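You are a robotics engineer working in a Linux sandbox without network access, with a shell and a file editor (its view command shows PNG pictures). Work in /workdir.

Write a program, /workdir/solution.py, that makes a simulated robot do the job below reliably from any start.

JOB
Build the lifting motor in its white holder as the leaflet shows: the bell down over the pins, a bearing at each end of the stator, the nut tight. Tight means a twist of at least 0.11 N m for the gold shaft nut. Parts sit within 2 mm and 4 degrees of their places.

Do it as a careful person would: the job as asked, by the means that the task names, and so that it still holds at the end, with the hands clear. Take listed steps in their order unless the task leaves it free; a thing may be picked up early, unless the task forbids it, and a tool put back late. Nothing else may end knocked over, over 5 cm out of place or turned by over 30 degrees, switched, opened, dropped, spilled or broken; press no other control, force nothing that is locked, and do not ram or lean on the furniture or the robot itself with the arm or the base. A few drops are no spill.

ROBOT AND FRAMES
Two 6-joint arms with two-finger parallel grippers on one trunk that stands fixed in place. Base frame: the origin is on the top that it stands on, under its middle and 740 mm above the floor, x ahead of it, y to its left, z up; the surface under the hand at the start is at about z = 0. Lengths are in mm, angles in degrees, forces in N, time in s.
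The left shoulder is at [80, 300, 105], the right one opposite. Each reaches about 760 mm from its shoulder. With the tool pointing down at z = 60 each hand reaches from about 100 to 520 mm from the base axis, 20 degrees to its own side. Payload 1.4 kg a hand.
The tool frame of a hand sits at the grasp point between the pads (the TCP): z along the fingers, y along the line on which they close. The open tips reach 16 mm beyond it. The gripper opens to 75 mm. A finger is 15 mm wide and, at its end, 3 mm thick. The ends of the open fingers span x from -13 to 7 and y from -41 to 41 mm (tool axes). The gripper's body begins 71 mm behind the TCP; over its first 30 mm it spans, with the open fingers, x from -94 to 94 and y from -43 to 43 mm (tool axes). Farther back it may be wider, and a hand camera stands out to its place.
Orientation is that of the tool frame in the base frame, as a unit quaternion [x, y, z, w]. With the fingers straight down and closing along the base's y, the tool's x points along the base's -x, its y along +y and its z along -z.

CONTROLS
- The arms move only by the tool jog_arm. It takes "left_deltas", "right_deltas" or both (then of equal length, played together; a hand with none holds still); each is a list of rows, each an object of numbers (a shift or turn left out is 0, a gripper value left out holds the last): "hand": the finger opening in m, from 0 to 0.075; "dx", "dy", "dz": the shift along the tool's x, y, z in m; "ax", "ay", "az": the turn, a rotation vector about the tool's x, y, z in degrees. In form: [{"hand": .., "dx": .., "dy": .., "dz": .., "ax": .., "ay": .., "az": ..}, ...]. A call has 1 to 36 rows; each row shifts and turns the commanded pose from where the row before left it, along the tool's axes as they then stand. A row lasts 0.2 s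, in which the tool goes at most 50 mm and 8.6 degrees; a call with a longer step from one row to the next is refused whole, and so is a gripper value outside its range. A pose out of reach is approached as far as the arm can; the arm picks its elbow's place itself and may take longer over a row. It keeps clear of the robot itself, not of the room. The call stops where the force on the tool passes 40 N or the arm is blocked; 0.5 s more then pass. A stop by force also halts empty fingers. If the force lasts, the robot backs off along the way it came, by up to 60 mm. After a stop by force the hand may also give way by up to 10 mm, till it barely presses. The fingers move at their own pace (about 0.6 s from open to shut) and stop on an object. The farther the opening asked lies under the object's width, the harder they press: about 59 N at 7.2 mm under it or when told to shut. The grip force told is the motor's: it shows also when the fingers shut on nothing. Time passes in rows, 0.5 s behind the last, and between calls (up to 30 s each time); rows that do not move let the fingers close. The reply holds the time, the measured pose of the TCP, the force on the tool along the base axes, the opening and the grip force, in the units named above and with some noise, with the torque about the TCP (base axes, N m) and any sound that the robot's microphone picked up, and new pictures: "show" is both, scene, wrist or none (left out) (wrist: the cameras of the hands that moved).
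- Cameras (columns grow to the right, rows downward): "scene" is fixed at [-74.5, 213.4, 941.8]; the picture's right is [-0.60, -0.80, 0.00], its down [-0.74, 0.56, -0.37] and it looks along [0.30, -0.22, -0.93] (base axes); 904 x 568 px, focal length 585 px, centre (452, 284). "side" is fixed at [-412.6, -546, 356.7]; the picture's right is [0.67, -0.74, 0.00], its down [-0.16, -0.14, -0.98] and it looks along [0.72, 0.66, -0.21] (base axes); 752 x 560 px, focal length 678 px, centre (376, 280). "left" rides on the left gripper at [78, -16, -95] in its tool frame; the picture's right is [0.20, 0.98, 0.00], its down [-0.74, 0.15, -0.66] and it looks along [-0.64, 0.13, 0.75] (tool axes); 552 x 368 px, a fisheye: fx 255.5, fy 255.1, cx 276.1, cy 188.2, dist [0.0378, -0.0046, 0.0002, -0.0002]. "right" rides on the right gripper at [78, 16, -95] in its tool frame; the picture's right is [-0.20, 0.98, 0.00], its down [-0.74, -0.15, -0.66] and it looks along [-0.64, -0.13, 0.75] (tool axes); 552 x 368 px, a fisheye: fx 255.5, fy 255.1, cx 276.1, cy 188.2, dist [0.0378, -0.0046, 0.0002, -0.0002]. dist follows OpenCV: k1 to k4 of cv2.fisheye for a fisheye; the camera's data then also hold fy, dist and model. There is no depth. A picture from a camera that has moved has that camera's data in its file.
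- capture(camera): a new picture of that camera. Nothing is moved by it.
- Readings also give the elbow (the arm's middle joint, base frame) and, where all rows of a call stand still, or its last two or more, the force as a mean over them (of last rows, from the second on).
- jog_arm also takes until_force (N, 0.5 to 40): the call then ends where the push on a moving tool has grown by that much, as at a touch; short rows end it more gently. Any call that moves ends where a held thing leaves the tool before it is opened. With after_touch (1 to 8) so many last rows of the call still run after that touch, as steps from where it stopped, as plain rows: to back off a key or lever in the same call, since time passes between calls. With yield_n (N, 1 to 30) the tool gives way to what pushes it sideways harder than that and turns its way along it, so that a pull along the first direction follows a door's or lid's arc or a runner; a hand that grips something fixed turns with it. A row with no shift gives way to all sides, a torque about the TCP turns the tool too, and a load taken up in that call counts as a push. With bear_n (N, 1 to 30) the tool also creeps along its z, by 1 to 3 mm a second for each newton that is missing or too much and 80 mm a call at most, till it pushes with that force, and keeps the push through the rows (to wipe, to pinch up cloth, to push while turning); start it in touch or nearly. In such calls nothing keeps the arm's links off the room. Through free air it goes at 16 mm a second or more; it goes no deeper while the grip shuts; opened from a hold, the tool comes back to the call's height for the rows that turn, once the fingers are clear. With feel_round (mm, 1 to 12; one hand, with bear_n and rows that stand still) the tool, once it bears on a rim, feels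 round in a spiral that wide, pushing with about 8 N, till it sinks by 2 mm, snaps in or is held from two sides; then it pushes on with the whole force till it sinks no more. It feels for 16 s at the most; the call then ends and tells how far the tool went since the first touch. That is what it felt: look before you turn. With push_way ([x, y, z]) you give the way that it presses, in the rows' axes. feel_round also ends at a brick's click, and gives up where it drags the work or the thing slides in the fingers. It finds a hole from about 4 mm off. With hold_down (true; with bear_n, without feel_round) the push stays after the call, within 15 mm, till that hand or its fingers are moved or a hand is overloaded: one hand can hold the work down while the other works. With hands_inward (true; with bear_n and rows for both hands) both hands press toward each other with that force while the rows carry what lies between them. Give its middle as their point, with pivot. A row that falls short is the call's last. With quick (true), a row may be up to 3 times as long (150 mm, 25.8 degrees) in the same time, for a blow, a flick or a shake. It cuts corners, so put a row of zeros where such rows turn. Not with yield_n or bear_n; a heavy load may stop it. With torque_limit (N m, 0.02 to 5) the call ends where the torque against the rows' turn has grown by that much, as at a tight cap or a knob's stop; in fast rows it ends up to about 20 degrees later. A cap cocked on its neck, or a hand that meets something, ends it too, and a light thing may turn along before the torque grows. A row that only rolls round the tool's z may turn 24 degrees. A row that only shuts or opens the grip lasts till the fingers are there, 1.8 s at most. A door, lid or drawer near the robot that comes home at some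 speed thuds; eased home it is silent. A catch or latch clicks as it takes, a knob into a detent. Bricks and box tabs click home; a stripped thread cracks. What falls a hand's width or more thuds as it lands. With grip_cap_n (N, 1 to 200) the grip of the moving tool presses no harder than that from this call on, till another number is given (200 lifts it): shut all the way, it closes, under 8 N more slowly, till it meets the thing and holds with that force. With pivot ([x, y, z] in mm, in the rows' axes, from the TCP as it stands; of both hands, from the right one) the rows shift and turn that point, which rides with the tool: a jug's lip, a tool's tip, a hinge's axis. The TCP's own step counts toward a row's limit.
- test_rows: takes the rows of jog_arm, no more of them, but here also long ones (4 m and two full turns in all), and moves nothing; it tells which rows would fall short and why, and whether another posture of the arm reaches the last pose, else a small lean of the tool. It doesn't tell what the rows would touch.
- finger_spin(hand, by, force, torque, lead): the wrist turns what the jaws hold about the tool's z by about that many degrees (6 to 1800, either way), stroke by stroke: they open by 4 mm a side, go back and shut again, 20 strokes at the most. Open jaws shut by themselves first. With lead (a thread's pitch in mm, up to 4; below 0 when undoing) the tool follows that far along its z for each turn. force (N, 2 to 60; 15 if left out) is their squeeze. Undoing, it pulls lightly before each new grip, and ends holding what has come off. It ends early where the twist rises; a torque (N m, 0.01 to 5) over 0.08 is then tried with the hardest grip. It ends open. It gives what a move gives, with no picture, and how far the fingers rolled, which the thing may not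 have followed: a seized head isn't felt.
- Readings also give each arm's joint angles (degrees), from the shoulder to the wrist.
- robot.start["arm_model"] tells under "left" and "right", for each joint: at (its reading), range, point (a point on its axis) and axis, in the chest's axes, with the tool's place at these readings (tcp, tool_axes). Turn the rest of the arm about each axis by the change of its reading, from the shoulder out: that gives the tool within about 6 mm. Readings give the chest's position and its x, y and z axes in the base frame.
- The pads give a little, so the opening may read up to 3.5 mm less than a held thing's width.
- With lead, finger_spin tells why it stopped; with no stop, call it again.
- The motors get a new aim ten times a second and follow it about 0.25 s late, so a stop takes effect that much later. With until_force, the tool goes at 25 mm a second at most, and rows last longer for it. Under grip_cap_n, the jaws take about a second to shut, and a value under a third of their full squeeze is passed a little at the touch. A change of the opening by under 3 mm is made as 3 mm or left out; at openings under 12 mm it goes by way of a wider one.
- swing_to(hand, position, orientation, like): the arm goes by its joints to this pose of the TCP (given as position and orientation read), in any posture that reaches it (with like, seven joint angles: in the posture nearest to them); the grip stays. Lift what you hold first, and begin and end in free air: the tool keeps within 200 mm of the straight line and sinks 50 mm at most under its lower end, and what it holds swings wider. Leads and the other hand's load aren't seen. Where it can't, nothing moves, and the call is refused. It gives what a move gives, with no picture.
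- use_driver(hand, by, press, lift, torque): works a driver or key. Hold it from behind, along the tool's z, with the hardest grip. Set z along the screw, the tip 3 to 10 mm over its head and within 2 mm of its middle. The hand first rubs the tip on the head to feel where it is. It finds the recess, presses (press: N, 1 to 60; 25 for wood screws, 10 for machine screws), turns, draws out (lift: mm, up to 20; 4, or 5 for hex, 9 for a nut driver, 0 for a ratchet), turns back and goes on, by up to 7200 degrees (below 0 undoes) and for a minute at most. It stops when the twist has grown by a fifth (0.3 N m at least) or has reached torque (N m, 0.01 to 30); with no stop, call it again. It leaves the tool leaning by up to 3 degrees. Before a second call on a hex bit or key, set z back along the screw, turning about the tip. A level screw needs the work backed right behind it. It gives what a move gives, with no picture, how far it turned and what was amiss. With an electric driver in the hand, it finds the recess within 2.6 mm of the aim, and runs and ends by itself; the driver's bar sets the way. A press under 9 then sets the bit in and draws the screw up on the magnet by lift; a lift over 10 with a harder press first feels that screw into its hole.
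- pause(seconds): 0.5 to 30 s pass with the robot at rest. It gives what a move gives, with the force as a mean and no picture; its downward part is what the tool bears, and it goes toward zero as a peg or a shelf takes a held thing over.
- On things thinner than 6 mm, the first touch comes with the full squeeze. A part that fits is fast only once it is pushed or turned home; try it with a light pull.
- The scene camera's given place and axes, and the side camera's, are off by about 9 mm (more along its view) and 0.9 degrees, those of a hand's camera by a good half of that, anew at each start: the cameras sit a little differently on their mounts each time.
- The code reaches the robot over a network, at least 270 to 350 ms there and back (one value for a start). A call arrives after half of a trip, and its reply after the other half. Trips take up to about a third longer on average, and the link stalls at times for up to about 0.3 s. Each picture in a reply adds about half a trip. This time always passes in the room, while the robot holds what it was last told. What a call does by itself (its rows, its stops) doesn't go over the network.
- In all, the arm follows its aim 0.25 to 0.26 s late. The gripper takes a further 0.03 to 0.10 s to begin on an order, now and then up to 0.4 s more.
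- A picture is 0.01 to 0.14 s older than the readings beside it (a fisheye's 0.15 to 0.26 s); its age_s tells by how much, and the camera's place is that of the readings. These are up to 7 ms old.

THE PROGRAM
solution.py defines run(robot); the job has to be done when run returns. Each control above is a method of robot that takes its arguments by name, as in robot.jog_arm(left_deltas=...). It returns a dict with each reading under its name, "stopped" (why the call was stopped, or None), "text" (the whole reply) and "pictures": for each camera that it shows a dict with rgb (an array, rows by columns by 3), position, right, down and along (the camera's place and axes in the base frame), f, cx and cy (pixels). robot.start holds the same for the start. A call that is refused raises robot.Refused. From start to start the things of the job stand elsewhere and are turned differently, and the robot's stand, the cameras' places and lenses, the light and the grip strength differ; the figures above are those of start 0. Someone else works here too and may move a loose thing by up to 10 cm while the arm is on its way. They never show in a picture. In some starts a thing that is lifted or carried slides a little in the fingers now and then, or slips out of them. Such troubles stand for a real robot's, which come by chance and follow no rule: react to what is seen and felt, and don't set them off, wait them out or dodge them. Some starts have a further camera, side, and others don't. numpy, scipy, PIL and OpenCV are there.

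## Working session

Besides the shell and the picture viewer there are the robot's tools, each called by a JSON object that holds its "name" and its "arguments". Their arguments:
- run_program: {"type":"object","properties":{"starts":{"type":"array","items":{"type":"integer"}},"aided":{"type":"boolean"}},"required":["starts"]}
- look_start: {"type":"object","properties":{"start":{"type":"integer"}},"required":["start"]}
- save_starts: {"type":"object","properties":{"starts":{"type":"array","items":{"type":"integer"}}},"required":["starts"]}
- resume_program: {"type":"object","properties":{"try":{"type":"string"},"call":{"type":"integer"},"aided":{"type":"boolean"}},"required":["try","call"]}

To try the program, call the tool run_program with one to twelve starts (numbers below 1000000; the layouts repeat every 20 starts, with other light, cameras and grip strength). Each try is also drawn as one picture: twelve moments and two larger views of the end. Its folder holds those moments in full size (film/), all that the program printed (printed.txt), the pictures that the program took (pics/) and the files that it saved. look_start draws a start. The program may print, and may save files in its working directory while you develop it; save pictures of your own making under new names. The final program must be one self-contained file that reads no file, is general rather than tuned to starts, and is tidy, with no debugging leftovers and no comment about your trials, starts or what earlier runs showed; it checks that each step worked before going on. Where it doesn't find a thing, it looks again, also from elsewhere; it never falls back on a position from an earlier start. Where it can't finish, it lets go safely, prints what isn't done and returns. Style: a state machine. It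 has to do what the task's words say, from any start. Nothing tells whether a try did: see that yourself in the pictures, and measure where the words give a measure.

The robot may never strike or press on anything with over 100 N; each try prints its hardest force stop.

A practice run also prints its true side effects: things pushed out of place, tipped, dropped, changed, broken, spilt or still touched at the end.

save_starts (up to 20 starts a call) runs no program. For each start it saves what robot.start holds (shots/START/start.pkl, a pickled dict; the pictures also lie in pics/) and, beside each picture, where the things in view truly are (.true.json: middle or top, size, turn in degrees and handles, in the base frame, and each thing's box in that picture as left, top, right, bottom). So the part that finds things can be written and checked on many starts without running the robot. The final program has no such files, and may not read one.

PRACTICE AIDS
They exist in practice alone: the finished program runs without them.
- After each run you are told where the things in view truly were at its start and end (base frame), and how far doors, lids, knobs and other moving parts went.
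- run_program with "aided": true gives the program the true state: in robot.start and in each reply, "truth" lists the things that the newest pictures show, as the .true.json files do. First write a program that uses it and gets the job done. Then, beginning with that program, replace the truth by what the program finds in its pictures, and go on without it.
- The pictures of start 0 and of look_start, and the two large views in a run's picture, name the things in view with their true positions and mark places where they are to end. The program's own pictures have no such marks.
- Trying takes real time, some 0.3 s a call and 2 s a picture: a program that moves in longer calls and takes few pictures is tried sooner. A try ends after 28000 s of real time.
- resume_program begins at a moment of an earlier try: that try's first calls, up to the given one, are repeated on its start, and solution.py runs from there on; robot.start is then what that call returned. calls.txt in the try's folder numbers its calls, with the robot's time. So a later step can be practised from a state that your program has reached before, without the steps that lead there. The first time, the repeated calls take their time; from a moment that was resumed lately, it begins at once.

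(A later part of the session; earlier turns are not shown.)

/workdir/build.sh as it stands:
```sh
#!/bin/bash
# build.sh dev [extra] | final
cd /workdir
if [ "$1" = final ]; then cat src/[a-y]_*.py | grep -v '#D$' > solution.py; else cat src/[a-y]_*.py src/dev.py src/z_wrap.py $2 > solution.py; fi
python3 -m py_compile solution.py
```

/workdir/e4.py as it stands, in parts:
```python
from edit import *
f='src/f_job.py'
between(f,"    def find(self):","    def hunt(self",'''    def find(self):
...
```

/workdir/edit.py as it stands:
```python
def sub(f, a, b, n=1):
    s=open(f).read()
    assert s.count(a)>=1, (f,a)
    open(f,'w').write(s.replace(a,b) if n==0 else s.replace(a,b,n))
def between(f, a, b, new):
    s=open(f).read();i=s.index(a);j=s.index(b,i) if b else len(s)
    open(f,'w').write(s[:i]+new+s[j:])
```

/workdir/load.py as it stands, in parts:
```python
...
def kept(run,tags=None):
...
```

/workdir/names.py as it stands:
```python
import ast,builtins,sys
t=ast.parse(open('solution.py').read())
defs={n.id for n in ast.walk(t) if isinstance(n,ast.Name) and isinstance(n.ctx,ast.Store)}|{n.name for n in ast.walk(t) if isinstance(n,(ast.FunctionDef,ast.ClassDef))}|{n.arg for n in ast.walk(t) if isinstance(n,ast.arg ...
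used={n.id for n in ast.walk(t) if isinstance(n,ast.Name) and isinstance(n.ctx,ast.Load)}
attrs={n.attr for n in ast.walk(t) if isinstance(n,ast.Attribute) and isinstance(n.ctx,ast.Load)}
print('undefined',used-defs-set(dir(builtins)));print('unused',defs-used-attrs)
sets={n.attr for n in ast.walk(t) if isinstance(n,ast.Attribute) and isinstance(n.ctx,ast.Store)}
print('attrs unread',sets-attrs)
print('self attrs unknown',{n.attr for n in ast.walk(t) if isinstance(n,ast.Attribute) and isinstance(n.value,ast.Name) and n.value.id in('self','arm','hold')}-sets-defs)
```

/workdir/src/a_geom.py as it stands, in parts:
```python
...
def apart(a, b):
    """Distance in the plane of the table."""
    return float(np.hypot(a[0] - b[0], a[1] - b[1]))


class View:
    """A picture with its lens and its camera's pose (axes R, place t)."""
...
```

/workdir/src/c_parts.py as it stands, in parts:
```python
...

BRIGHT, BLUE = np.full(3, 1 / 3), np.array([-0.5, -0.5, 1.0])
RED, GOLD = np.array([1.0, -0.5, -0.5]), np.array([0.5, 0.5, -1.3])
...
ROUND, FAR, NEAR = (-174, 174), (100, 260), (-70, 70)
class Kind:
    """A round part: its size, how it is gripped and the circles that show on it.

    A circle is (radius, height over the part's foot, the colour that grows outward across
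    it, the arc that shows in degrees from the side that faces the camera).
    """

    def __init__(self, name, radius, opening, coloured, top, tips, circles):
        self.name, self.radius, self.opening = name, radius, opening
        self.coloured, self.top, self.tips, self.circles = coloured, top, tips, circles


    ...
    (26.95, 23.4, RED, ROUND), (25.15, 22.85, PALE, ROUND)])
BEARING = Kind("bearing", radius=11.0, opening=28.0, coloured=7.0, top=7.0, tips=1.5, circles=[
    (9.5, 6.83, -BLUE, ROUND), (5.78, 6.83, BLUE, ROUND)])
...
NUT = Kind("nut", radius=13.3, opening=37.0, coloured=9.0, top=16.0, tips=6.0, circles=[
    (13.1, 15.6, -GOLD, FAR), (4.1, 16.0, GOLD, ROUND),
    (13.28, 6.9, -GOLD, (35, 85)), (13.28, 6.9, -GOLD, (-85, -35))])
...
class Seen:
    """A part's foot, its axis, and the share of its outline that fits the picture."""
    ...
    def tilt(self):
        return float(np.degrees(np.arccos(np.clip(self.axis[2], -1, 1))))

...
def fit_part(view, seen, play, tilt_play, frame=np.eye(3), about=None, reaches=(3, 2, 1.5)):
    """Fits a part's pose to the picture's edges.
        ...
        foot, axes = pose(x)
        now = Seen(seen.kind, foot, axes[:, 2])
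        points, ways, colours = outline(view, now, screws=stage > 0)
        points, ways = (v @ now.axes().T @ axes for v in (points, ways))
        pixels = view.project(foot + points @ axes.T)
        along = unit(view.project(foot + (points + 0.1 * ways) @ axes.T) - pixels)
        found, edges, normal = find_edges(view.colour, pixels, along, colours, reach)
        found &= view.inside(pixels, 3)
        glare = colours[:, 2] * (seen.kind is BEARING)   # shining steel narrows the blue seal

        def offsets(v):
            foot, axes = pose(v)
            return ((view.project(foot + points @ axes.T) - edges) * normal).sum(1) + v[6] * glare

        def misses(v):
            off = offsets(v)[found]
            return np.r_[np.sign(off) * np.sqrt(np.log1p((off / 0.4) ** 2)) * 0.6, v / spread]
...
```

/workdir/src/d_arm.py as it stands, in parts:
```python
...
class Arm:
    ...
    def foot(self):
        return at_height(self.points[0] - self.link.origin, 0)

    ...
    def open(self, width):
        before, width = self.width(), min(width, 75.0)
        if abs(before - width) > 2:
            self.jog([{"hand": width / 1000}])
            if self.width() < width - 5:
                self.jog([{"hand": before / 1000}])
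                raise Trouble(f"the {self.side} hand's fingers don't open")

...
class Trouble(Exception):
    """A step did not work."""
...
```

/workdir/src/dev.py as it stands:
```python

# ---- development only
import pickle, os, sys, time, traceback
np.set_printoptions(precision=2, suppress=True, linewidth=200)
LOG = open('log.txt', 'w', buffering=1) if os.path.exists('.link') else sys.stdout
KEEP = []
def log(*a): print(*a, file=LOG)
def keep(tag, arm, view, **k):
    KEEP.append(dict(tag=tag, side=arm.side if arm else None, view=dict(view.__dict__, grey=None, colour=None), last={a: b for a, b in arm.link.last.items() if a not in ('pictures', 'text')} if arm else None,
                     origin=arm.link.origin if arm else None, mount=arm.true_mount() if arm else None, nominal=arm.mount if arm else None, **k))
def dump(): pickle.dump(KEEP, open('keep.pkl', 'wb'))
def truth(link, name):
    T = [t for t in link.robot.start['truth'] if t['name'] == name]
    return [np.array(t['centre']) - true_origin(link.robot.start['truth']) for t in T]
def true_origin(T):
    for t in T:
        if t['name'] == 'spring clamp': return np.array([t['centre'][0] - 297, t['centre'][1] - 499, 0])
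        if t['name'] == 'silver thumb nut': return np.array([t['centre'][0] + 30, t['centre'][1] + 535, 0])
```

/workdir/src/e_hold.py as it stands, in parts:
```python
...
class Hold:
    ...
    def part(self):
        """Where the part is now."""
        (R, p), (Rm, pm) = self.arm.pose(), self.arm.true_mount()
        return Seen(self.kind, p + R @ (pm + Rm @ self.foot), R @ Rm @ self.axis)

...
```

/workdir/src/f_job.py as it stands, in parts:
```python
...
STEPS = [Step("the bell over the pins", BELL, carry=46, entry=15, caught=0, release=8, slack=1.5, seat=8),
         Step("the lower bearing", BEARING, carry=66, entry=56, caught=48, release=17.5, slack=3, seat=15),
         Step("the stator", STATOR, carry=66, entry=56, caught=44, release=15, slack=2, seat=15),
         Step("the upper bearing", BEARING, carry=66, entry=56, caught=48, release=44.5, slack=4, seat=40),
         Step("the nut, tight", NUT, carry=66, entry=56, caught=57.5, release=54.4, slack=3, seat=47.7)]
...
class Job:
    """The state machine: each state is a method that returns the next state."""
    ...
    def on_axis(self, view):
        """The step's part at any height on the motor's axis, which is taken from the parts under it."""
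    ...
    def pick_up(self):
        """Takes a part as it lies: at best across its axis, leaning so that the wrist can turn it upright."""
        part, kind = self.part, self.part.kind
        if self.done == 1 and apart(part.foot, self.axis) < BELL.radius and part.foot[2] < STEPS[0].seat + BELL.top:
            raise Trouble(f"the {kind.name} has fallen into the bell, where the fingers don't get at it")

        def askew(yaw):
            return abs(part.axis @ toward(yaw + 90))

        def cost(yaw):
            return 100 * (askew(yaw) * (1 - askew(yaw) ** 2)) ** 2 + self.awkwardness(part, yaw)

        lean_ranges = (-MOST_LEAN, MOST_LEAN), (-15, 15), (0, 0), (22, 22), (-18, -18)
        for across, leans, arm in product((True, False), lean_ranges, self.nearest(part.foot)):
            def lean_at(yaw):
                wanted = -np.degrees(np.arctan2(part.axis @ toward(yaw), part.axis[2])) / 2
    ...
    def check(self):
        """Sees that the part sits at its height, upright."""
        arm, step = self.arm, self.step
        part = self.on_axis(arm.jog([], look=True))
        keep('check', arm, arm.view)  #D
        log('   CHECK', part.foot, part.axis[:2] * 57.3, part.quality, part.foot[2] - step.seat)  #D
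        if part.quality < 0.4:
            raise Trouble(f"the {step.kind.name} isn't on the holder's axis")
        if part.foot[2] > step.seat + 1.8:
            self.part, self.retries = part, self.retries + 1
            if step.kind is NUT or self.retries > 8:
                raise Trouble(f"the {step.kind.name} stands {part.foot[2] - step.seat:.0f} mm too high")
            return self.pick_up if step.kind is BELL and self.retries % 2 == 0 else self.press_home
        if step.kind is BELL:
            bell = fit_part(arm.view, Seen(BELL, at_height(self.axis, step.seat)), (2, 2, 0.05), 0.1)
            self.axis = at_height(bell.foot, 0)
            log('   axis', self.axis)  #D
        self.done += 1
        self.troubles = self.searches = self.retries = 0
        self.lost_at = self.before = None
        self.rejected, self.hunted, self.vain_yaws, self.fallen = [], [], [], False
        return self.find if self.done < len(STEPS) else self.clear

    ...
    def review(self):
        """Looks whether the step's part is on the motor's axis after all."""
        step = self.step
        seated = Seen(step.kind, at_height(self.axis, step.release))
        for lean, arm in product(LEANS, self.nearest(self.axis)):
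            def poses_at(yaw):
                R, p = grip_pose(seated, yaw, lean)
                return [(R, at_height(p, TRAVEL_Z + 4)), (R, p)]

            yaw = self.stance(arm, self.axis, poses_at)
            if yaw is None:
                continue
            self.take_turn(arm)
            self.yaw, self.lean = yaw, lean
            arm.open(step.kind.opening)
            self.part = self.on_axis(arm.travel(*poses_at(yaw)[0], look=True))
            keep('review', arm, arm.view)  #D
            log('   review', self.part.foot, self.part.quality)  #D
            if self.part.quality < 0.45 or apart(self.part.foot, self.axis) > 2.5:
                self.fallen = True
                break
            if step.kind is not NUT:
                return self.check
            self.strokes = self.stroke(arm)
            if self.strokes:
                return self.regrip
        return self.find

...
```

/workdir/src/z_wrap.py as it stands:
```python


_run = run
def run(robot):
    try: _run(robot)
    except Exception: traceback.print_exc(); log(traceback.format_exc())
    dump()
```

```bash
cd /workdir && sed -i 's/glare = colours\[:, 2\] \* (seen.kind is BEARING)  /glare = np.sign(colours[:, 2]) * (seen.kind is BEARING)/' src/c_parts.py && grep -n "glare =" src/c_parts.py && cat > tb.py <<'E'
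from load import *
import re,types
log=lambda *a:None
def views():
    if os.path.exists('tb.pkl'): return pickle.load(open('tb.pkl','rb'))
    out=[]
    for d in sorted(glob.glob('runs/024*')+glob.glob('runs/027*')+glob.glob('runs/030*')):
        n=os.path.basename(d)
        if n=='027_start44': continue
        K=kept(n,['check']);L=[l for l in open(d+'/log.txt') if 'CHECK' in l or re.match(r'\s*[\d.]+ \w+ \d+$',l)]
        step=0;k=0
        for i,l in enumerate(L):
            if 'CHECK' in l:
                nxt=L[i+1].split()[1]
                fin=nxt in('find','clear');v=K[k]['view'];k+=1
                if step<4 and (fin or n.endswith('44')): out.append((n,step,dict(v.__dict__,grey=None)))
                step+=fin
    pickle.dump(out,open('tb.pkl','wb'));return out
V=views()
for vec in eval(sys.argv[1]):
    vec=np.array(vec,float);BEARING.circles=[(9.5,6.83,-vec,ROUND),(5.78,6.83,vec,ROUND)]
    R={0:[],1:[],2:[],3:[]};G=[]
    for n,step,d in V:
        v=View.__new__(View);v.__dict__.update(d)
        done=step|1
        s=Job.on_axis(types.SimpleNamespace(step=STEPS[done],axis=np.zeros(3),done=done),v)
        R[step].append((s.quality,s.foot[2]-STEPS[done].seat))
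        if n.endswith('44') and step%2: G.append('%.2f/%.1f'%R[step][-1])
    print(vec)
    for k in (1,3): a=np.array(R[k]);print('  ',k,'q',np.percentile(a[:,0],[0,10,50]),'dz',np.percentile(a[:,1],[0,10,50,90,100]))
    for k in (0,2): a=np.array(R[k]);print('   false',k,np.percentile(a[:,0],[50,90,100]))
    print('  ',*G)
E
OMP_NUM_THREADS=1 python3 tb.py '[]'; (OMP_NUM_THREADS=1 python3 tb.py '[(-.5,-.5,1),(-.75,-.5,.9)]' > o1.txt &  OMP_NUM_THREADS=1 python3 tb.py '[(-.9,-.5,.8),(-1,-.5,.6)]' > o2.txt; wait); cat o1.txt o2.txt
```

```text
137:        glare = np.sign(colours[:, 2]) * (seen.kind is BEARING) # shining steel narrows the blue seal
   under [-0.36  0.18  7.99] 0.7625
   under [-0.17  0.44  7.99] 0.725
   under [ 0.92  0.91 15.01] 0.8545454545454545
   under [ 0.67  0.51 15.  ] 0.6121212121212121
   under [-0.17  0.02  7.99] 0.875
   under [-0.16 -0.31  8.  ] 0.8
   under [-0.38  0.08 15.  ] 0.8484848484848485
   under [-0.36 -0.22 15.  ] 0.6787878787878788
   under [0.13 0.05 7.99] 0.84375
   under [0.08 0.48 7.99] 0.75625
   under [ 0.46  0.37 15.01] 0.8363636363636363
   under [ 0.32  0.1  15.  ] 0.7090909090909091
   under [-0.14  0.14  8.  ] 0.84375
   under [0.1  0.16 8.  ] 0.825
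   under [ 0.96  1.15 15.01] 0.8606060606060606
   under [ 0.86  1.36 15.01] 0.696969696969697
   under [-0.09  0.57  7.99] 0.75
   under [0.02 0.58 8.  ] 0.75625
   under [ 0.09 -0.03 15.01] 0.8727272727272727
   under [ 0.01 -0.31 15.  ] 0.6727272727272727
   under [-0.11 -0.24  7.99] 0.825
   under [-0.08 -0.44  7.99] 0.725
   under [ 0.84  0.19 15.02] 0.8666666666666667
   under [ 0.8  -0.39 14.99] 0.7272727272727273
   under [-0.1  -0.36  7.99] 0.8375
   under [-0.84  0.14  8.  ] 0.725
   under [ 0.23  0.07 15.  ] 0.8606060606060606
   under [ 0.34 -0.35 15.01] 0.7575757575757576
   under [-0.61 -0.26  8.  ] 0.76875
   under [-0.36  0.4   7.99] 0.75
   under [-0.66 -0.27 15.01] 0.8181818181818182
   under [-0.68 -0.86 14.99] 0.7151515151515152
   under [-0.46 -0.5   7.99] 0.8
   under [-0.73 -0.36  7.99] 0.675
   under [-0.63 -0.58 15.  ] 0.8484848484848485
   under [-0.66 -0.63 15.  ] 0.7272727272727273
   under [-0.56 -0.09  7.99] 0.80625
   under [0.06 0.27 7.99] 0.79375
   under [-0.41 -0.15 15.01] 0.8545454545454545
   under [-0.33 -0.46 14.99] 0.696969696969697
   under [-0.25 -0.42  7.99] 0.78125
   under [-0.35  0.58  7.99] 0.74375
   under [ 0.34 -0.13 15.01] 0.8242424242424242
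   under [ 0.29 -0.3  15.01] 0.6848484848484848
   under [ 0.22 -0.21  8.  ] 0.80625
   under [ 0.19 -0.25  8.  ] 0.8
   under [ 0.25  0.16 15.02] 0.8727272727272727
   under [ 0.15 -0.03 15.  ] 0.7757575757575758
   under [-0.51 -0.29  7.99] 0.7875
   under [-0.36  0.3   7.99] 0.7375
   under [-0.36 -0.09 15.  ] 0.8606060606060606
   under [-0.36 -0.17 15.  ] 0.4666666666666667
   under [-0.1  -0.29  7.99] 0.80625
   under [-0.19 -0.48  7.99] 0.83125
   under [-0.19  0.64 15.01] 0.8848484848484849
   under [-0.11  0.34 15.  ] 0.6303030303030303
   under [-0.28  0.51  7.99] 0.775
   under [0.1  0.5  7.99] 0.78125
   under [-0.38  0.01 15.  ] 0.8363636363636363
   under [-0.17  0.12 14.99] 0.5696969696969697
   under [ 0.39 -0.07  7.99] 0.9
   under [0.31 0.06 8.  ] 0.78125
   under [-0.09 -0.47 15.  ] 0.8121212121212121
   under [-0.1  -0.74 15.  ] 0.6363636363636364
   under [-0.49 -0.25  8.  ] 0.8
   under [-0.49 -0.27  8.  ] 0.8125
   under [-0.19  0.12 15.  ] 0.8484848484848485
   under [-0.14 -0.07 15.  ] 0.47878787878787876
   under [-0.25  0.98  7.99] 0.76875
   under [ 0.18 -0.64  8.  ] 0.8
   under [-0.25  0.53 15.  ] 0.8242424242424242
   under [-0.35  0.16 15.  ] 0.703030303030303
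   under [0.02 0.44 7.99] 0.7875
   under [0.02 0.5  7.99] 0.8125
   under [ 0.09  0.97 15.01] 0.9030303030303031
   under [-0.07  0.75 14.99] 0.7090909090909091
   under [-0.17 -0.4   7.99] 0.79375
   under [ 0.11 -0.11  8.  ] 0.79375
   under [-0.05 -0.47 15.01] 0.8303030303030303
   under [-0.22 -0.91 15.  ] 0.6545454545454545
   under [0.46 0.04 7.99] 0.85
   under [0.22 0.43 7.99] 0.8875
   under [ 1.05  0.99 15.  ] 0.9090909090909091
   under [ 1.06  0.83 15.  ] 0.5696969696969697
   under [-0.    0.55  7.99] 0.7375
   under [ 0.02 -0.01  7.99] 0.79375
   under [ 0.24  0.38 15.  ] 0.8181818181818182
   under [ 0.1  -0.19 14.99] 0.6666666666666666
   under [ 0.17 -0.17  8.  ] 0.81875
   under [ 0.46 -0.72  8.  ] 0.8875
   under [-0.28 -0.77 14.99] 0.8848484848484849
   under [-0.41 -1.24 15.  ] 0.6181818181818182
   under [0.22 0.54 7.99] 0.75
   under [0.1  0.58 7.99] 0.76875
   under [ 0.81  1.31 15.01] 0.8727272727272727
   under [ 0.62  0.85 15.  ] 0.7333333333333333
   under [-0.62  0.2   7.99] 0.78125
   under [-0.31  0.56  8.  ] 0.73125
   under [-0.14  1.16 15.01] 0.8545454545454545
   under [-0.2   0.75 14.99] 0.6727272727272727
   under [-0.46  0.45  7.99] 0.8
   under [-0.15  0.45  8.  ] 0.75
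   under [0.   0.47 8.  ] 0.78125
   under [-0.02  0.39  8.  ] 0.7375
   under [ 0.09  1.01 15.  ] 0.8666666666666667
   under [-0.27  0.63 15.01] 0.6909090909090909
   under [ 0.    0.49 15.  ] 0.6848484848484848
   under [ 0.03  0.51 15.01] 0.6181818181818182
   under [0.33 0.03 7.99] 0.84375
   under [0.3  0.01 7.99] 0.7625
   under [ 0.3   0.02 15.01] 0.8484848484848485
   under [ 0.27 -0.34 15.  ] 0.7393939393939394
   under [-0.26 -0.11  7.99] 0.79375
   under [-0.79  0.47  8.  ] 0.75
   under [-0.1  -0.14 15.  ] 0.8363636363636363
   under [-0.1  -0.53 15.01] 0.7393939393939394
   under [ 0.12 -0.15  8.  ] 0.825
   under [-0.07  0.56  7.99] 0.79375
   under [-0.13  0.23 15.01] 0.8121212121212121
   under [-0.07 -0.14 14.99] 0.7393939393939394
   under [0.31 0.18 7.99] 0.875
   under [-0.51 -0.93  7.99] 0.675
   under [-0.59 -1.13 15.01] 0.8606060606060606
   under [-0.59 -1.09 15.  ] 0.6363636363636364
   under [0.35 0.47 7.99] 0.80625
   under [ 0.56 -0.15  7.99] 0.88125
   under [ 0.68 -0.26 15.  ] 0.8
   under [ 0.54 -0.69 15.  ] 0.6787878787878788
   under [-0.09  0.14  7.99] 0.83125
   under [-0.14  0.5   8.  ] 0.7625
   under [ 0.18  0.12 15.  ] 0.8484848484848485
   under [ 0.03 -0.07 15.  ] 0.6060606060606061
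   under [0.17 0.08 7.99] 0.88125
   under [-0.3   0.53  8.  ] 0.74375
   under [-0.64  0.34 15.  ] 0.8666666666666667
   under [-0.61  0.28 14.99] 0.696969696969697
   under [ 0.29 -0.16  7.99] 0.80625
   under [0.22 0.08 7.99] 0.79375
   under [ 0.47  1.13 15.01] 0.8424242424242424
   under [ 0.39  0.58 14.99] 0.696969696969697
   under [-0.12  0.27  7.99] 0.79375
   under [-0.55  0.24  8.  ] 0.7625
   under [ 0.02  0.09 15.  ] 0.8666666666666667
   under [ 0.05 -0.05 15.  ] 0.6848484848484848
[-0.5 -0.5  1. ]
   1 q [0.46 0.82 0.87] dz [-2.53 -0.04  0.41  0.97  3.53]
   3 q [0.52 0.82 0.85] dz [-2.37 -0.71 -0.11  0.58  2.44]
   false 0 [0.25 0.28 0.34]
   false 2 [0.11 0.16 0.28]
   0.46/3.3 0.59/3.5 0.48/-2.5 0.59/2.4 0.52/2.1 0.59/-2.4
   under [-0.36  0.18  7.99] 0.7625
   under [-0.17  0.44  7.99] 0.725
   under [ 0.92  0.91 15.01] 0.8545454545454545
   under [ 0.67  0.51 15.  ] 0.6121212121212121
   under [-0.17  0.02  7.99] 0.875
   under [-0.16 -0.31  8.  ] 0.8
   under [-0.38  0.08 15.  ] 0.8484848484848485
   under [-0.36 -0.22 15.  ] 0.6787878787878788
   under [0.13 0.05 7.99] 0.84375
   under [0.08 0.48 7.99] 0.75625
   under [ 0.46  0.37 15.01] 0.8363636363636363
   under [ 0.32  0.1  15.  ] 0.7090909090909091
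   under [-0.14  0.14  8.  ] 0.84375
   under [0.1  0.16 8.  ] 0.825
   under [ 0.96  1.15 15.01] 0.8606060606060606
   under [ 0.86  1.36 15.01] 0.696969696969697
   under [-0.09  0.57  7.99] 0.75
   under [0.02 0.58 8.  ] 0.75625
   under [ 0.09 -0.03 15.01] 0.8727272727272727
   under [ 0.01 -0.31 15.  ] 0.6727272727272727
   under [-0.11 -0.24  7.99] 0.825
   under [-0.08 -0.44  7.99] 0.725
   under [ 0.84  0.19 15.02] 0.8666666666666667
   under [ 0.8  -0.39 14.99] 0.7272727272727273
   under [-0.1  -0.36  7.99] 0.8375
   under [-0.84  0.14  8.  ] 0.725
   under [ 0.23  0.07 15.  ] 0.8606060606060606
   under [ 0.34 -0.35 15.01] 0.7575757575757576
   under [-0.61 -0.26  8.  ] 0.76875
   under [-0.36  0.4   7.99] 0.75
   under [-0.66 -0.27 15.01] 0.8181818181818182
   under [-0.68 -0.86 14.99] 0.7151515151515152
   under [-0.46 -0.5   7.99] 0.8
   under [-0.73 -0.36  7.99] 0.675
   under [-0.63 -0.58 15.  ] 0.8484848484848485
   under [-0.66 -0.63 15.  ] 0.7272727272727273
   under [-0.56 -0.09  7.99] 0.80625
   under [0.06 0.27 7.99] 0.79375
   under [-0.41 -0.15 15.01] 0.8545454545454545
   under [-0.33 -0.46 14.99] 0.696969696969697
   under [-0.25 -0.42  7.99] 0.78125
   under [-0.35  0.58  7.99] 0.74375
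   under [ 0.34 -0.13 15.01] 0.8242424242424242
   under [ 0.29 -0.3  15.01] 0.6848484848484848
   under [ 0.22 -0.21  8.  ] 0.80625
   under [ 0.19 -0.25  8.  ] 0.8
   under [ 0.25  0.16 15.02] 0.8727272727272727
   under [ 0.15 -0.03 15.  ] 0.7757575757575758
   under [-0.51 -0.29  7.99] 0.7875
   under [-0.36  0.3   7.99] 0.7375
   under [-0.36 -0.09 15.  ] 0.8606060606060606
   under [-0.36 -0.17 15.  ] 0.4666666666666667
   under [-0.1  -0.29  7.99] 0.80625
   under [-0.19 -0.48  7.99] 0.83125
   under [-0.19  0.64 15.01] 0.8848484848484849
   under [-0.11  0.34 15.  ] 0.6303030303030303
   under [-0.28  0.51  7.99] 0.775
   under [0.1  0.5  7.99] 0.78125
   under [-0.38  0.01 15.  ] 0.8363636363636363
   under [-0.17  0.12 14.99] 0.5696969696969697
   under [ 0.39 -0.07  7.99] 0.9
   under [0.31 0.06 8.  ] 0.78125
   under [-0.09 -0.47 15.  ] 0.8121212121212121
   under [-0.1  -0.74 15.  ] 0.6363636363636364
   under [-0.49 -0.25  8.  ] 0.8
   under [-0.49 -0.27  8.  ] 0.8125
   under [-0.19  0.12 15.  ] 0.8484848484848485
   under [-0.14 -0.07 15.  ] 0.47878787878787876
   under [-0.25  0.98  7.99] 0.76875
   under [ 0.18 -0.64  8.  ] 0.8
   under [-0.25  0.53 15.  ] 0.8242424242424242
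   under [-0.35  0.16 15.  ] 0.703030303030303
   under [0.02 0.44 7.99] 0.7875
   under [0.02 0.5  7.99] 0.8125
   under [ 0.09  0.97 15.01] 0.9030303030303031
   under [-0.07  0.75 14.99] 0.7090909090909091
   under [-0.17 -0.4   7.99] 0.79375
   under [ 0.11 -0.11  8.  ] 0.79375
   under [-0.05 -0.47 15.01] 0.8303030303030303
   under [-0.22 -0.91 15.  ] 0.6545454545454545
   under [0.46 0.04 7.99] 0.85
   under [0.22 0.43 7.99] 0.8875
   under [ 1.05  0.99 15.  ] 0.9090909090909091
   under [ 1.06  0.83 15.  ] 0.5696969696969697
   under [-0.    0.55  7.99] 0.7375
   under [ 0.02 -0.01  7.99] 0.79375
   under [ 0.24  0.38 15.  ] 0.8181818181818182
   under [ 0.1  -0.19 14.99] 0.6666666666666666
   under [ 0.17 -0.17  8.  ] 0.81875
   under [ 0.46 -0.72  8.  ] 0.8875
   under [-0.28 -0.77 14.99] 0.8848484848484849
   under [-0.41 -1.24 15.  ] 0.6181818181818182
   under [0.22 0.54 7.99] 0.75
   under [0.1  0.58 7.99] 0.76875
   under [ 0.81  1.31 15.01] 0.8727272727272727
   under [ 0.62  0.85 15.  ] 0.7333333333333333
   under [-0.62  0.2   7.99] 0.78125
   under [-0.31  0.56  8.  ] 0.73125
   under [-0.14  1.16 15.01] 0.8545454545454545
   under [-0.2   0.75 14.99] 0.6727272727272727
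   under [-0.46  0.45  7.99] 0.8
   under [-0.15  0.45  8.  ] 0.75
   under [0.   0.47 8.  ] 0.78125
   under [-0.02  0.39  8.  ] 0.7375
   under [ 0.09  1.01 15.  ] 0.8666666666666667
   under [-0.27  0.63 15.01] 0.6909090909090909
   under [ 0.    0.49 15.  ] 0.6848484848484848
   under [ 0.03  0.51 15.01] 0.6181818181818182
   under [0.33 0.03 7.99] 0.84375
   under [0.3  0.01 7.99] 0.7625
   under [ 0.3   0.02 15.01] 0.8484848484848485
   under [ 0.27 -0.34 15.  ] 0.7393939393939394
   under [-0.26 -0.11  7.99] 0.79375
   under [-0.79  0.47  8.  ] 0.75
   under [-0.1  -0.14 15.  ] 0.8363636363636363
   under [-0.1  -0.53 15.01] 0.7393939393939394
   under [ 0.12 -0.15  8.  ] 0.825
   under [-0.07  0.56  7.99] 0.79375
   under [-0.13  0.23 15.01] 0.8121212121212121
   under [-0.07 -0.14 14.99] 0.7393939393939394
   under [0.31 0.18 7.99] 0.875
   under [-0.51 -0.93  7.99] 0.675
   under [-0.59 -1.13 15.01] 0.8606060606060606
   under [-0.59 -1.09 15.  ] 0.6363636363636364
   under [0.35 0.47 7.99] 0.80625
   under [ 0.56 -0.15  7.99] 0.88125
   under [ 0.68 -0.26 15.  ] 0.8
   under [ 0.54 -0.69 15.  ] 0.6787878787878788
   under [-0.09  0.14  7.99] 0.83125
   under [-0.14  0.5   8.  ] 0.7625
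   under [ 0.18  0.12 15.  ] 0.8484848484848485
   under [ 0.03 -0.07 15.  ] 0.6060606060606061
   under [0.17 0.08 7.99] 0.88125
   under [-0.3   0.53  8.  ] 0.74375
   under [-0.64  0.34 15.  ] 0.8666666666666667
   under [-0.61  0.28 14.99] 0.696969696969697
   under [ 0.29 -0.16  7.99] 0.80625
   under [0.22 0.08 7.99] 0.79375
   under [ 0.47  1.13 15.01] 0.8424242424242424
   under [ 0.39  0.58 14.99] 0.696969696969697
   under [-0.12  0.27  7.99] 0.79375
   under [-0.55  0.24  8.  ] 0.7625
   under [ 0.02  0.09 15.  ] 0.8666666666666667
   under [ 0.05 -0.05 15.  ] 0.6848484848484848
[-0.75 -0.5   0.9 ]
   1 q [0.82 0.84 0.87] dz [-0.07 -0.    0.33  0.97  1.34]
   3 q [0.77 0.82 0.87] dz [-1.11 -0.62 -0.11  0.35  0.66]
   false 0 [0.26 0.3  0.43]
   false 2 [0.2  0.26 0.28]
   0.90/0.4 0.87/0.4 0.85/0.3 0.90/0.1 0.93/0.0 0.93/0.3
   under [-0.36  0.18  7.99] 0.7625
   under [-0.17  0.44  7.99] 0.725
   under [ 0.92  0.91 15.01] 0.8545454545454545
   under [ 0.67  0.51 15.  ] 0.6121212121212121
   under [-0.17  0.02  7.99] 0.875
   under [-0.16 -0.31  8.  ] 0.8
   under [-0.38  0.08 15.  ] 0.8484848484848485
   under [-0.36 -0.22 15.  ] 0.6787878787878788
   under [0.13 0.05 7.99] 0.84375
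   under [0.08 0.48 7.99] 0.75625
   under [ 0.46  0.37 15.01] 0.8363636363636363
   under [ 0.32  0.1  15.  ] 0.7090909090909091
   under [-0.14  0.14  8.  ] 0.84375
   under [0.1  0.16 8.  ] 0.825
   under [ 0.96  1.15 15.01] 0.8606060606060606
   under [ 0.86  1.36 15.01] 0.696969696969697
   under [-0.09  0.57  7.99] 0.75
   under [0.02 0.58 8.  ] 0.75625
   under [ 0.09 -0.03 15.01] 0.8727272727272727
   under [ 0.01 -0.31 15.  ] 0.6727272727272727
   under [-0.11 -0.24  7.99] 0.825
   under [-0.08 -0.44  7.99] 0.725
   under [ 0.84  0.19 15.02] 0.8666666666666667
   under [ 0.8  -0.39 14.99] 0.7272727272727273
   under [-0.1  -0.36  7.99] 0.8375
   under [-0.84  0.14  8.  ] 0.725
   under [ 0.23  0.07 15.  ] 0.8606060606060606
   under [ 0.34 -0.35 15.01] 0.7575757575757576
   under [-0.61 -0.26  8.  ] 0.76875
   under [-0.36  0.4   7.99] 0.75
   under [-0.66 -0.27 15.01] 0.8181818181818182
   under [-0.68 -0.86 14.99] 0.7151515151515152
   under [-0.46 -0.5   7.99] 0.8
   under [-0.73 -0.36  7.99] 0.675
   under [-0.63 -0.58 15.  ] 0.8484848484848485
   under [-0.66 -0.63 15.  ] 0.7272727272727273
   under [-0.56 -0.09  7.99] 0.80625
   under [0.06 0.27 7.99] 0.79375
   under [-0.41 -0.15 15.01] 0.8545454545454545
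   under [-0.33 -0.46 14.99] 0.696969696969697
   under [-0.25 -0.42  7.99] 0.78125
   under [-0.35  0.58  7.99] 0.74375
   under [ 0.34 -0.13 15.01] 0.8242424242424242
   under [ 0.29 -0.3  15.01] 0.6848484848484848
   under [ 0.22 -0.21  8.  ] 0.80625
   under [ 0.19 -0.25  8.  ] 0.8
   under [ 0.25  0.16 15.02] 0.8727272727272727
   under [ 0.15 -0.03 15.  ] 0.7757575757575758
   under [-0.51 -0.29  7.99] 0.7875
   under [-0.36  0.3   7.99] 0.7375
   under [-0.36 -0.09 15.  ] 0.8606060606060606
   under [-0.36 -0.17 15.  ] 0.4666666666666667
   under [-0.1  -0.29  7.99] 0.80625
   under [-0.19 -0.48  7.99] 0.83125
   under [-0.19  0.64 15.01] 0.8848484848484849
   under [-0.11  0.34 15.  ] 0.6303030303030303
   under [-0.28  0.51  7.99] 0.775
   under [0.1  0.5  7.99] 0.78125
   under [-0.38  0.01 15.  ] 0.8363636363636363
   under [-0.17  0.12 14.99] 0.5696969696969697
   under [ 0.39 -0.07  7.99] 0.9
   under [0.31 0.06 8.  ] 0.78125
   under [-0.09 -0.47 15.  ] 0.8121212121212121
   under [-0.1  -0.74 15.  ] 0.6363636363636364
   under [-0.49 -0.25  8.  ] 0.8
   under [-0.49 -0.27  8.  ] 0.8125
   under [-0.19  0.12 15.  ] 0.8484848484848485
   under [-0.14 -0.07 15.  ] 0.47878787878787876
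   under [-0.25  0.98  7.99] 0.76875
   under [ 0.18 -0.64  8.  ] 0.8
   under [-0.25  0.53 15.  ] 0.8242424242424242
   under [-0.35  0.16 15.  ] 0.703030303030303
   under [0.02 0.44 7.99] 0.7875
   under [0.02 0.5  7.99] 0.8125
   under [ 0.09  0.97 15.01] 0.9030303030303031
   under [-0.07  0.75 14.99] 0.7090909090909091
   under [-0.17 -0.4   7.99] 0.79375
   under [ 0.11 -0.11  8.  ] 0.79375
   under [-0.05 -0.47 15.01] 0.8303030303030303
   under [-0.22 -0.91 15.  ] 0.6545454545454545
   under [0.46 0.04 7.99] 0.85
   under [0.22 0.43 7.99] 0.8875
   under [ 1.05  0.99 15.  ] 0.9090909090909091
   under [ 1.06  0.83 15.  ] 0.5696969696969697
   under [-0.    0.55  7.99] 0.7375
   under [ 0.02 -0.01  7.99] 0.79375
   under [ 0.24  0.38 15.  ] 0.8181818181818182
   under [ 0.1  -0.19 14.99] 0.6666666666666666
   under [ 0.17 -0.17  8.  ] 0.81875
   under [ 0.46 -0.72  8.  ] 0.8875
   under [-0.28 -0.77 14.99] 0.8848484848484849
   under [-0.41 -1.24 15.  ] 0.6181818181818182
   under [0.22 0.54 7.99] 0.75
   under [0.1  0.58 7.99] 0.76875
   under [ 0.81  1.31 15.01] 0.8727272727272727
   under [ 0.62  0.85 15.  ] 0.7333333333333333
   under [-0.62  0.2   7.99] 0.78125
   under [-0.31  0.56  8.  ] 0.73125
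   under [-0.14  1.16 15.01] 0.8545454545454545
   under [-0.2   0.75 14.99] 0.6727272727272727
   under [-0.46  0.45  7.99] 0.8
   under [-0.15  0.45  8.  ] 0.75
   under [0.   0.47 8.  ] 0.78125
   under [-0.02  0.39  8.  ] 0.7375
   under [ 0.09  1.01 15.  ] 0.8666666666666667
   under [-0.27  0.63 15.01] 0.6909090909090909
   under [ 0.    0.49 15.  ] 0.6848484848484848
   under [ 0.03  0.51 15.01] 0.6181818181818182
   under [0.33 0.03 7.99] 0.84375
   under [0.3  0.01 7.99] 0.7625
   under [ 0.3   0.02 15.01] 0.8484848484848485
   under [ 0.27 -0.34 15.  ] 0.7393939393939394
   under [-0.26 -0.11  7.99] 0.79375
   under [-0.79  0.47  8.  ] 0.75
   under [-0.1  -0.14 15.  ] 0.8363636363636363
   under [-0.1  -0.53 15.01] 0.7393939393939394
   under [ 0.12 -0.15  8.  ] 0.825
   under [-0.07  0.56  7.99] 0.79375
   under [-0.13  0.23 15.01] 0.8121212121212121
   under [-0.07 -0.14 14.99] 0.7393939393939394
   under [0.31 0.18 7.99] 0.875
   under [-0.51 -0.93  7.99] 0.675
   under [-0.59 -1.13 15.01] 0.8606060606060606
   under [-0.59 -1.09 15.  ] 0.6363636363636364
   under [0.35 0.47 7.99] 0.80625
   under [ 0.56 -0.15  7.99] 0.88125
   under [ 0.68 -0.26 15.  ] 0.8
   under [ 0.54 -0.69 15.  ] 0.6787878787878788
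   under [-0.09  0.14  7.99] 0.83125
   under [-0.14  0.5   8.  ] 0.7625
   under [ 0.18  0.12 15.  ] 0.8484848484848485
   under [ 0.03 -0.07 15.  ] 0.6060606060606061
   under [0.17 0.08 7.99] 0.88125
   under [-0.3   0.53  8.  ] 0.74375
   under [-0.64  0.34 15.  ] 0.8666666666666667
   under [-0.61  0.28 14.99] 0.696969696969697
   under [ 0.29 -0.16  7.99] 0.80625
   under [0.22 0.08 7.99] 0.79375
   under [ 0.47  1.13 15.01] 0.8424242424242424
   under [ 0.39  0.58 14.99] 0.696969696969697
   under [-0.12  0.27  7.99] 0.79375
   under [-0.55  0.24  8.  ] 0.7625
   under [ 0.02  0.09 15.  ] 0.8666666666666667
   under [ 0.05 -0.05 15.  ] 0.6848484848484848
[-0.9 -0.5  0.8]
   1 q [0.74 0.8  0.85] dz [-0.13 -0.03  0.41  1.02  1.16]
   3 q [0.66 0.7  0.77] dz [-1.1  -0.62 -0.15  0.36  0.63]
   false 0 [0.3  0.35 0.41]
   false 2 [0.26 0.34 0.41]
   0.87/0.4 0.87/0.5 0.87/0.3 0.92/0.1 0.93/0.1 0.95/0.2
   under [-0.36  0.18  7.99] 0.7625
   under [-0.17  0.44  7.99] 0.725
   under [ 0.92  0.91 15.01] 0.8545454545454545
   under [ 0.67  0.51 15.  ] 0.6121212121212121
   under [-0.17  0.02  7.99] 0.875
   under [-0.16 -0.31  8.  ] 0.8
   under [-0.38  0.08 15.  ] 0.8484848484848485
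   under [-0.36 -0.22 15.  ] 0.6787878787878788
   under [0.13 0.05 7.99] 0.84375
   under [0.08 0.48 7.99] 0.75625
   under [ 0.46  0.37 15.01] 0.8363636363636363
   under [ 0.32  0.1  15.  ] 0.7090909090909091
   under [-0.14  0.14  8.  ] 0.84375
   under [0.1  0.16 8.  ] 0.825
   under [ 0.96  1.15 15.01] 0.8606060606060606
   under [ 0.86  1.36 15.01] 0.696969696969697
   under [-0.09  0.57  7.99] 0.75
   under [0.02 0.58 8.  ] 0.75625
   under [ 0.09 -0.03 15.01] 0.8727272727272727
   under [ 0.01 -0.31 15.  ] 0.6727272727272727
   under [-0.11 -0.24  7.99] 0.825
   under [-0.08 -0.44  7.99] 0.725
   under [ 0.84  0.19 15.02] 0.8666666666666667
   under [ 0.8  -0.39 14.99] 0.7272727272727273
   under [-0.1  -0.36  7.99] 0.8375
   under [-0.84  0.14  8.  ] 0.725
   under [ 0.23  0.07 15.  ] 0.8606060606060606
   under [ 0.34 -0.35 15.01] 0.7575757575757576
   under [-0.61 -0.26  8.  ] 0.76875
   under [-0.36  0.4   7.99] 0.75
   under [-0.66 -0.27 15.01] 0.8181818181818182
   under [-0.68 -0.86 14.99] 0.7151515151515152
   under [-0.46 -0.5   7.99] 0.8
   under [-0.73 -0.36  7.99] 0.675
   under [-0.63 -0.58 15.  ] 0.8484848484848485
   under [-0.66 -0.63 15.  ] 0.7272727272727273
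   under [-0.56 -0.09  7.99] 0.80625
   under [0.06 0.27 7.99] 0.79375
   under [-0.41 -0.15 15.01] 0.8545454545454545
   under [-0.33 -0.46 14.99] 0.696969696969697
   under [-0.25 -0.42  7.99] 0.78125
   under [-0.35  0.58  7.99] 0.74375
   under [ 0.34 -0.13 15.01] 0.8242424242424242
   under [ 0.29 -0.3  15.01] 0.6848484848484848
   under [ 0.22 -0.21  8.  ] 0.80625
   under [ 0.19 -0.25  8.  ] 0.8
   under [ 0.25  0.16 15.02] 0.8727272727272727
   under [ 0.15 -0.03 15.  ] 0.7757575757575758
   under [-0.51 -0.29  7.99] 0.7875
   under [-0.36  0.3   7.99] 0.7375
   under [-0.36 -0.09 15.  ] 0.8606060606060606
   under [-0.36 -0.17 15.  ] 0.4666666666666667
   under [-0.1  -0.29  7.99] 0.80625
   under [-0.19 -0.48  7.99] 0.83125
   under [-0.19  0.64 15.01] 0.8848484848484849
   under [-0.11  0.34 15.  ] 0.6303030303030303
   under [-0.28  0.51  7.99] 0.775
   under [0.1  0.5  7.99] 0.78125
   under [-0.38  0.01 15.  ] 0.8363636363636363
   under [-0.17  0.12 14.99] 0.5696969696969697
   under [ 0.39 -0.07  7.99] 0.9
   under [0.31 0.06 8.  ] 0.78125
   under [-0.09 -0.47 15.  ] 0.8121212121212121
   under [-0.1  -0.74 15.  ] 0.6363636363636364
   under [-0.49 -0.25  8.  ] 0.8
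   under [-0.49 -0.27  8.  ] 0.8125
   under [-0.19  0.12 15.  ] 0.8484848484848485
   under [-0.14 -0.07 15.  ] 0.47878787878787876
   under [-0.25  0.98  7.99] 0.76875
   under [ 0.18 -0.64  8.  ] 0.8
   under [-0.25  0.53 15.  ] 0.8242424242424242
   under [-0.35  0.16 15.  ] 0.703030303030303
   under [0.02 0.44 7.99] 0.7875
   under [0.02 0.5  7.99] 0.8125
   under [ 0.09  0.97 15.01] 0.9030303030303031
   under [-0.07  0.75 14.99] 0.7090909090909091
   under [-0.17 -0.4   7.99] 0.79375
   under [ 0.11 -0.11  8.  ] 0.79375
   under [-0.05 -0.47 15.01] 0.8303030303030303
   under [-0.22 -0.91 15.  ] 0.6545454545454545
   under [0.46 0.04 7.99] 0.85
   under [0.22 0.43 7.99] 0.8875
   under [ 1.05  0.99 15.  ] 0.9090909090909091
   under [ 1.06  0.83 15.  ] 0.5696969696969697
   under [-0.    0.55  7.99] 0.7375
   under [ 0.02 -0.01  7.99] 0.79375
   under [ 0.24  0.38 15.  ] 0.8181818181818182
   under [ 0.1  -0.19 14.99] 0.6666666666666666
   under [ 0.17 -0.17  8.  ] 0.81875
   under [ 0.46 -0.72  8.  ] 0.8875
   under [-0.28 -0.77 14.99] 0.8848484848484849
   under [-0.41 -1.24 15.  ] 0.6181818181818182
   under [0.22 0.54 7.99] 0.75
   under [0.1  0.58 7.99] 0.76875
   under [ 0.81  1.31 15.01] 0.8727272727272727
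   under [ 0.62  0.85 15.  ] 0.7333333333333333
   under [-0.62  0.2   7.99] 0.78125
   under [-0.31  0.56  8.  ] 0.73125
   under [-0.14  1.16 15.01] 0.8545454545454545
   under [-0.2   0.75 14.99] 0.6727272727272727
   under [-0.46  0.45  7.99] 0.8
   under [-0.15  0.45  8.  ] 0.75
   under [0.   0.47 8.  ] 0.78125
   under [-0.02  0.39  8.  ] 0.7375
   under [ 0.09  1.01 15.  ] 0.8666666666666667
   under [-0.27  0.63 15.01] 0.6909090909090909
   under [ 0.    0.49 15.  ] 0.6848484848484848
   under [ 0.03  0.51 15.01] 0.6181818181818182
   under [0.33 0.03 7.99] 0.84375
   under [0.3  0.01 7.99] 0.7625
   under [ 0.3   0.02 15.01] 0.8484848484848485
   under [ 0.27 -0.34 15.  ] 0.7393939393939394
   under [-0.26 -0.11  7.99] 0.79375
   under [-0.79  0.47  8.  ] 0.75
   under [-0.1  -0.14 15.  ] 0.8363636363636363
   under [-0.1  -0.53 15.01] 0.7393939393939394
   under [ 0.12 -0.15  8.  ] 0.825
   under [-0.07  0.56  7.99] 0.79375
   under [-0.13  0.23 15.01] 0.8121212121212121
   under [-0.07 -0.14 14.99] 0.7393939393939394
   under [0.31 0.18 7.99] 0.875
   under [-0.51 -0.93  7.99] 0.675
   under [-0.59 -1.13 15.01] 0.8606060606060606
   under [-0.59 -1.09 15.  ] 0.6363636363636364
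   under [0.35 0.47 7.99] 0.80625
   under [ 0.56 -0.15  7.99] 0.88125
   under [ 0.68 -0.26 15.  ] 0.8
   under [ 0.54 -0.69 15.  ] 0.6787878787878788
   under [-0.09  0.14  7.99] 0.83125
   under [-0.14  0.5   8.  ] 0.7625
   under [ 0.18  0.12 15.  ] 0.8484848484848485
   under [ 0.03 -0.07 15.  ] 0.6060606060606061
   under [0.17 0.08 7.99] 0.88125
   under [-0.3   0.53  8.  ] 0.74375
   under [-0.64  0.34 15.  ] 0.8666666666666667
   under [-0.61  0.28 14.99] 0.696969696969697
   under [ 0.29 -0.16  7.99] 0.80625
   under [0.22 0.08 7.99] 0.79375
   under [ 0.47  1.13 15.01] 0.8424242424242424
   under [ 0.39  0.58 14.99] 0.696969696969697
   under [-0.12  0.27  7.99] 0.79375
   under [-0.55  0.24  8.  ] 0.7625
   under [ 0.02  0.09 15.  ] 0.8666666666666667
   under [ 0.05 -0.05 15.  ] 0.6848484848484848
[-1.  -0.5  0.6]
   1 q [0.64 0.71 0.82] dz [-0.04  0.01  0.38  0.92  1.61]
   3 q [0.62 0.62 0.67] dz [-1.16 -0.65 -0.21  0.31  0.57]
   false 0 [0.33 0.38 0.49]
   false 2 [0.3  0.36 0.38]
   0.87/0.4 0.89/0.5 0.85/0.2 0.92/0.1 0.92/-0.0 0.95/0.2
```

```bash
cd /workdir && python3 - <<'E'
from edit import *
f='src/c_parts.py'
sub(f,"np.array([-0.5, -0.5, 1.0])","np.array([-0.72, -0.5, 0.92])")
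sub(f,"(seen.kind is BEARING) # shining","(seen.kind is BEARING)   # shining")
sub(f,'''    it, the arc that shows in degrees from the side that faces the camera).
    """

    def __init__(self, name, radius, opening, coloured, top, tips, circles):
        self.name, self.radius, self.opening = name, radius, opening
''','''    it, the arc that shows in degrees from the side that faces the camera). The part counts
    as seen in the motor where the share sure of its circles fits.
    """

    def __init__(self, name, radius, opening, coloured, top, tips, circles, sure=0.42):
        self.name, self.radius, self.opening, self.sure = name, radius, opening, sure
''')
sub(f,"top=7.0, tips=1.5, circles=[","top=7.0, tips=1.5, sure=0.55, circles=[")
f='src/f_job.py'
sub(f,"        if part.quality < 0.4:\n","        if part.quality < step.kind.sure:\n")
sub(f,"if self.part.quality < 0.45 or apart","if self.part.quality < step.kind.sure or apart")
sub(f,'''where the fingers don't get at it")
''','''where the fingers don't get at it")
        if kind is NUT and apart(part.foot, self.axis) < 4 and part.tilt() < 15:
            raise Trouble("the nut may be on the thread: pulling it would lift the motor")
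''')
E
grep -n "BLUE" src/*.py | cut -c1-140; echo "
log = lambda *a: None" >> load.py; cat > tw.py <<'E'
from load import *
# held / standing bearings: old against new edge colour
R={}
for n in ['027_start44','030_start44','030_start49','030_start55','024_start27','024_start21','030_start53','030_start42']:
    for k in kept(n,['watch']):
        e=k['expected']
        if e['kind']!='bearing': continue
        for name,vec in (('old',(-.5,-.5,1)),('new',(-.72,-.5,.92))):
            vec=np.array(vec);BEARING.circles=[(9.5,6.83,-vec,ROUND),(5.78,6.83,vec,ROUND)]
            s=fit_part(k['view'],Seen(BEARING,e['foot'],e['axis']),(1,1,.02),.02)
            R.setdefault((n,name),[]).append((s.quality,apart(s.foot,e['foot'])))
for k,a in R.items(): a=np.array(a);print(k,len(a),np.percentile(a[:,0],[0,10,50]),np.percentile(a[:,1],[50,100]))
E
OMP_NUM_THREADS=1 python3 tw.py
```

```text
src/c_parts.py:4:BRIGHT, BLUE = np.full(3, 1 / 3), np.array([-0.72, -0.5, 0.92])
src/c_parts.py:27:    (9.5, 6.83, -BLUE, ROUND), (5.78, 6.83, BLUE, ROUND)])
('027_start44', 'old') 40 [0.41 0.46 0.69] [0.14 0.42]
('027_start44', 'new') 40 [0.48 0.61 0.69] [0.3  0.76]
('030_start44', 'old') 21 [0.43 0.44 0.52] [0.13 0.42]
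('030_start44', 'new') 21 [0.62 0.79 0.93] [0.06 0.22]
('030_start49', 'old') 26 [0.77 0.81 0.96] [0.07 0.11]
('030_start49', 'new') 26 [0.72 0.77 0.95] [0.09 0.17]
('030_start55', 'old') 30 [0.7  0.72 0.93] [0.05 0.19]
('030_start55', 'new') 30 [0.64 0.64 0.73] [0.07 0.19]
('024_start27', 'old') 22 [0.51 0.56 0.66] [0.43 1.  ]
('024_start27', 'new') 22 [0.79 0.84 1.  ] [0.41 0.47]
('024_start21', 'old') 24 [0.59 0.69 0.88] [0.07 0.27]
('024_start21', 'new') 24 [0.61 0.72 0.85] [0.1  0.27]
('030_start53', 'old') 21 [0.54 0.56 0.89] [0.05 0.26]
('030_start53', 'new') 21 [0.69 0.79 0.93] [0.2  0.33]
('030_start42', 'old') 27 [0.67 0.72 0.97] [0.07 0.12]
('030_start42', 'new') 27 [0.66 0.67 0.79] [0.07 0.12]
```

```bash
cd /workdir && ./build.sh dev && python3 names.py; cat > sm.sh <<'E'
#!/bin/bash
cd /workdir; python3 st.py "$1*" | cut -c1-130
for d in runs/$1*; do echo -n "$(basename $d): "; grep -E "^ *[0-9.]+ [a-z_]+ [0-9]+$" $d/log.txt | awk '{print $2}' | grep -v -E "^(find|plan|approach|grip|lift|carry|align|lower|release|check|screw|regrip|survey|calibrate|clear|tighten)$" | tr '\n' ' '; grep CHECK $d/log.txt | awk '{printf "%.2f/%.1f ", $(NF-1), $NF}'; echo "searchlocks $(grep -c 'lock True' $d/log.txt)"; done
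E
chmod +x sm.sh
```

```text
undefined set()
unused {None, 'truth', '__init__', '_', 'time'}
attrs unread set()
self attrs unknown set()
```

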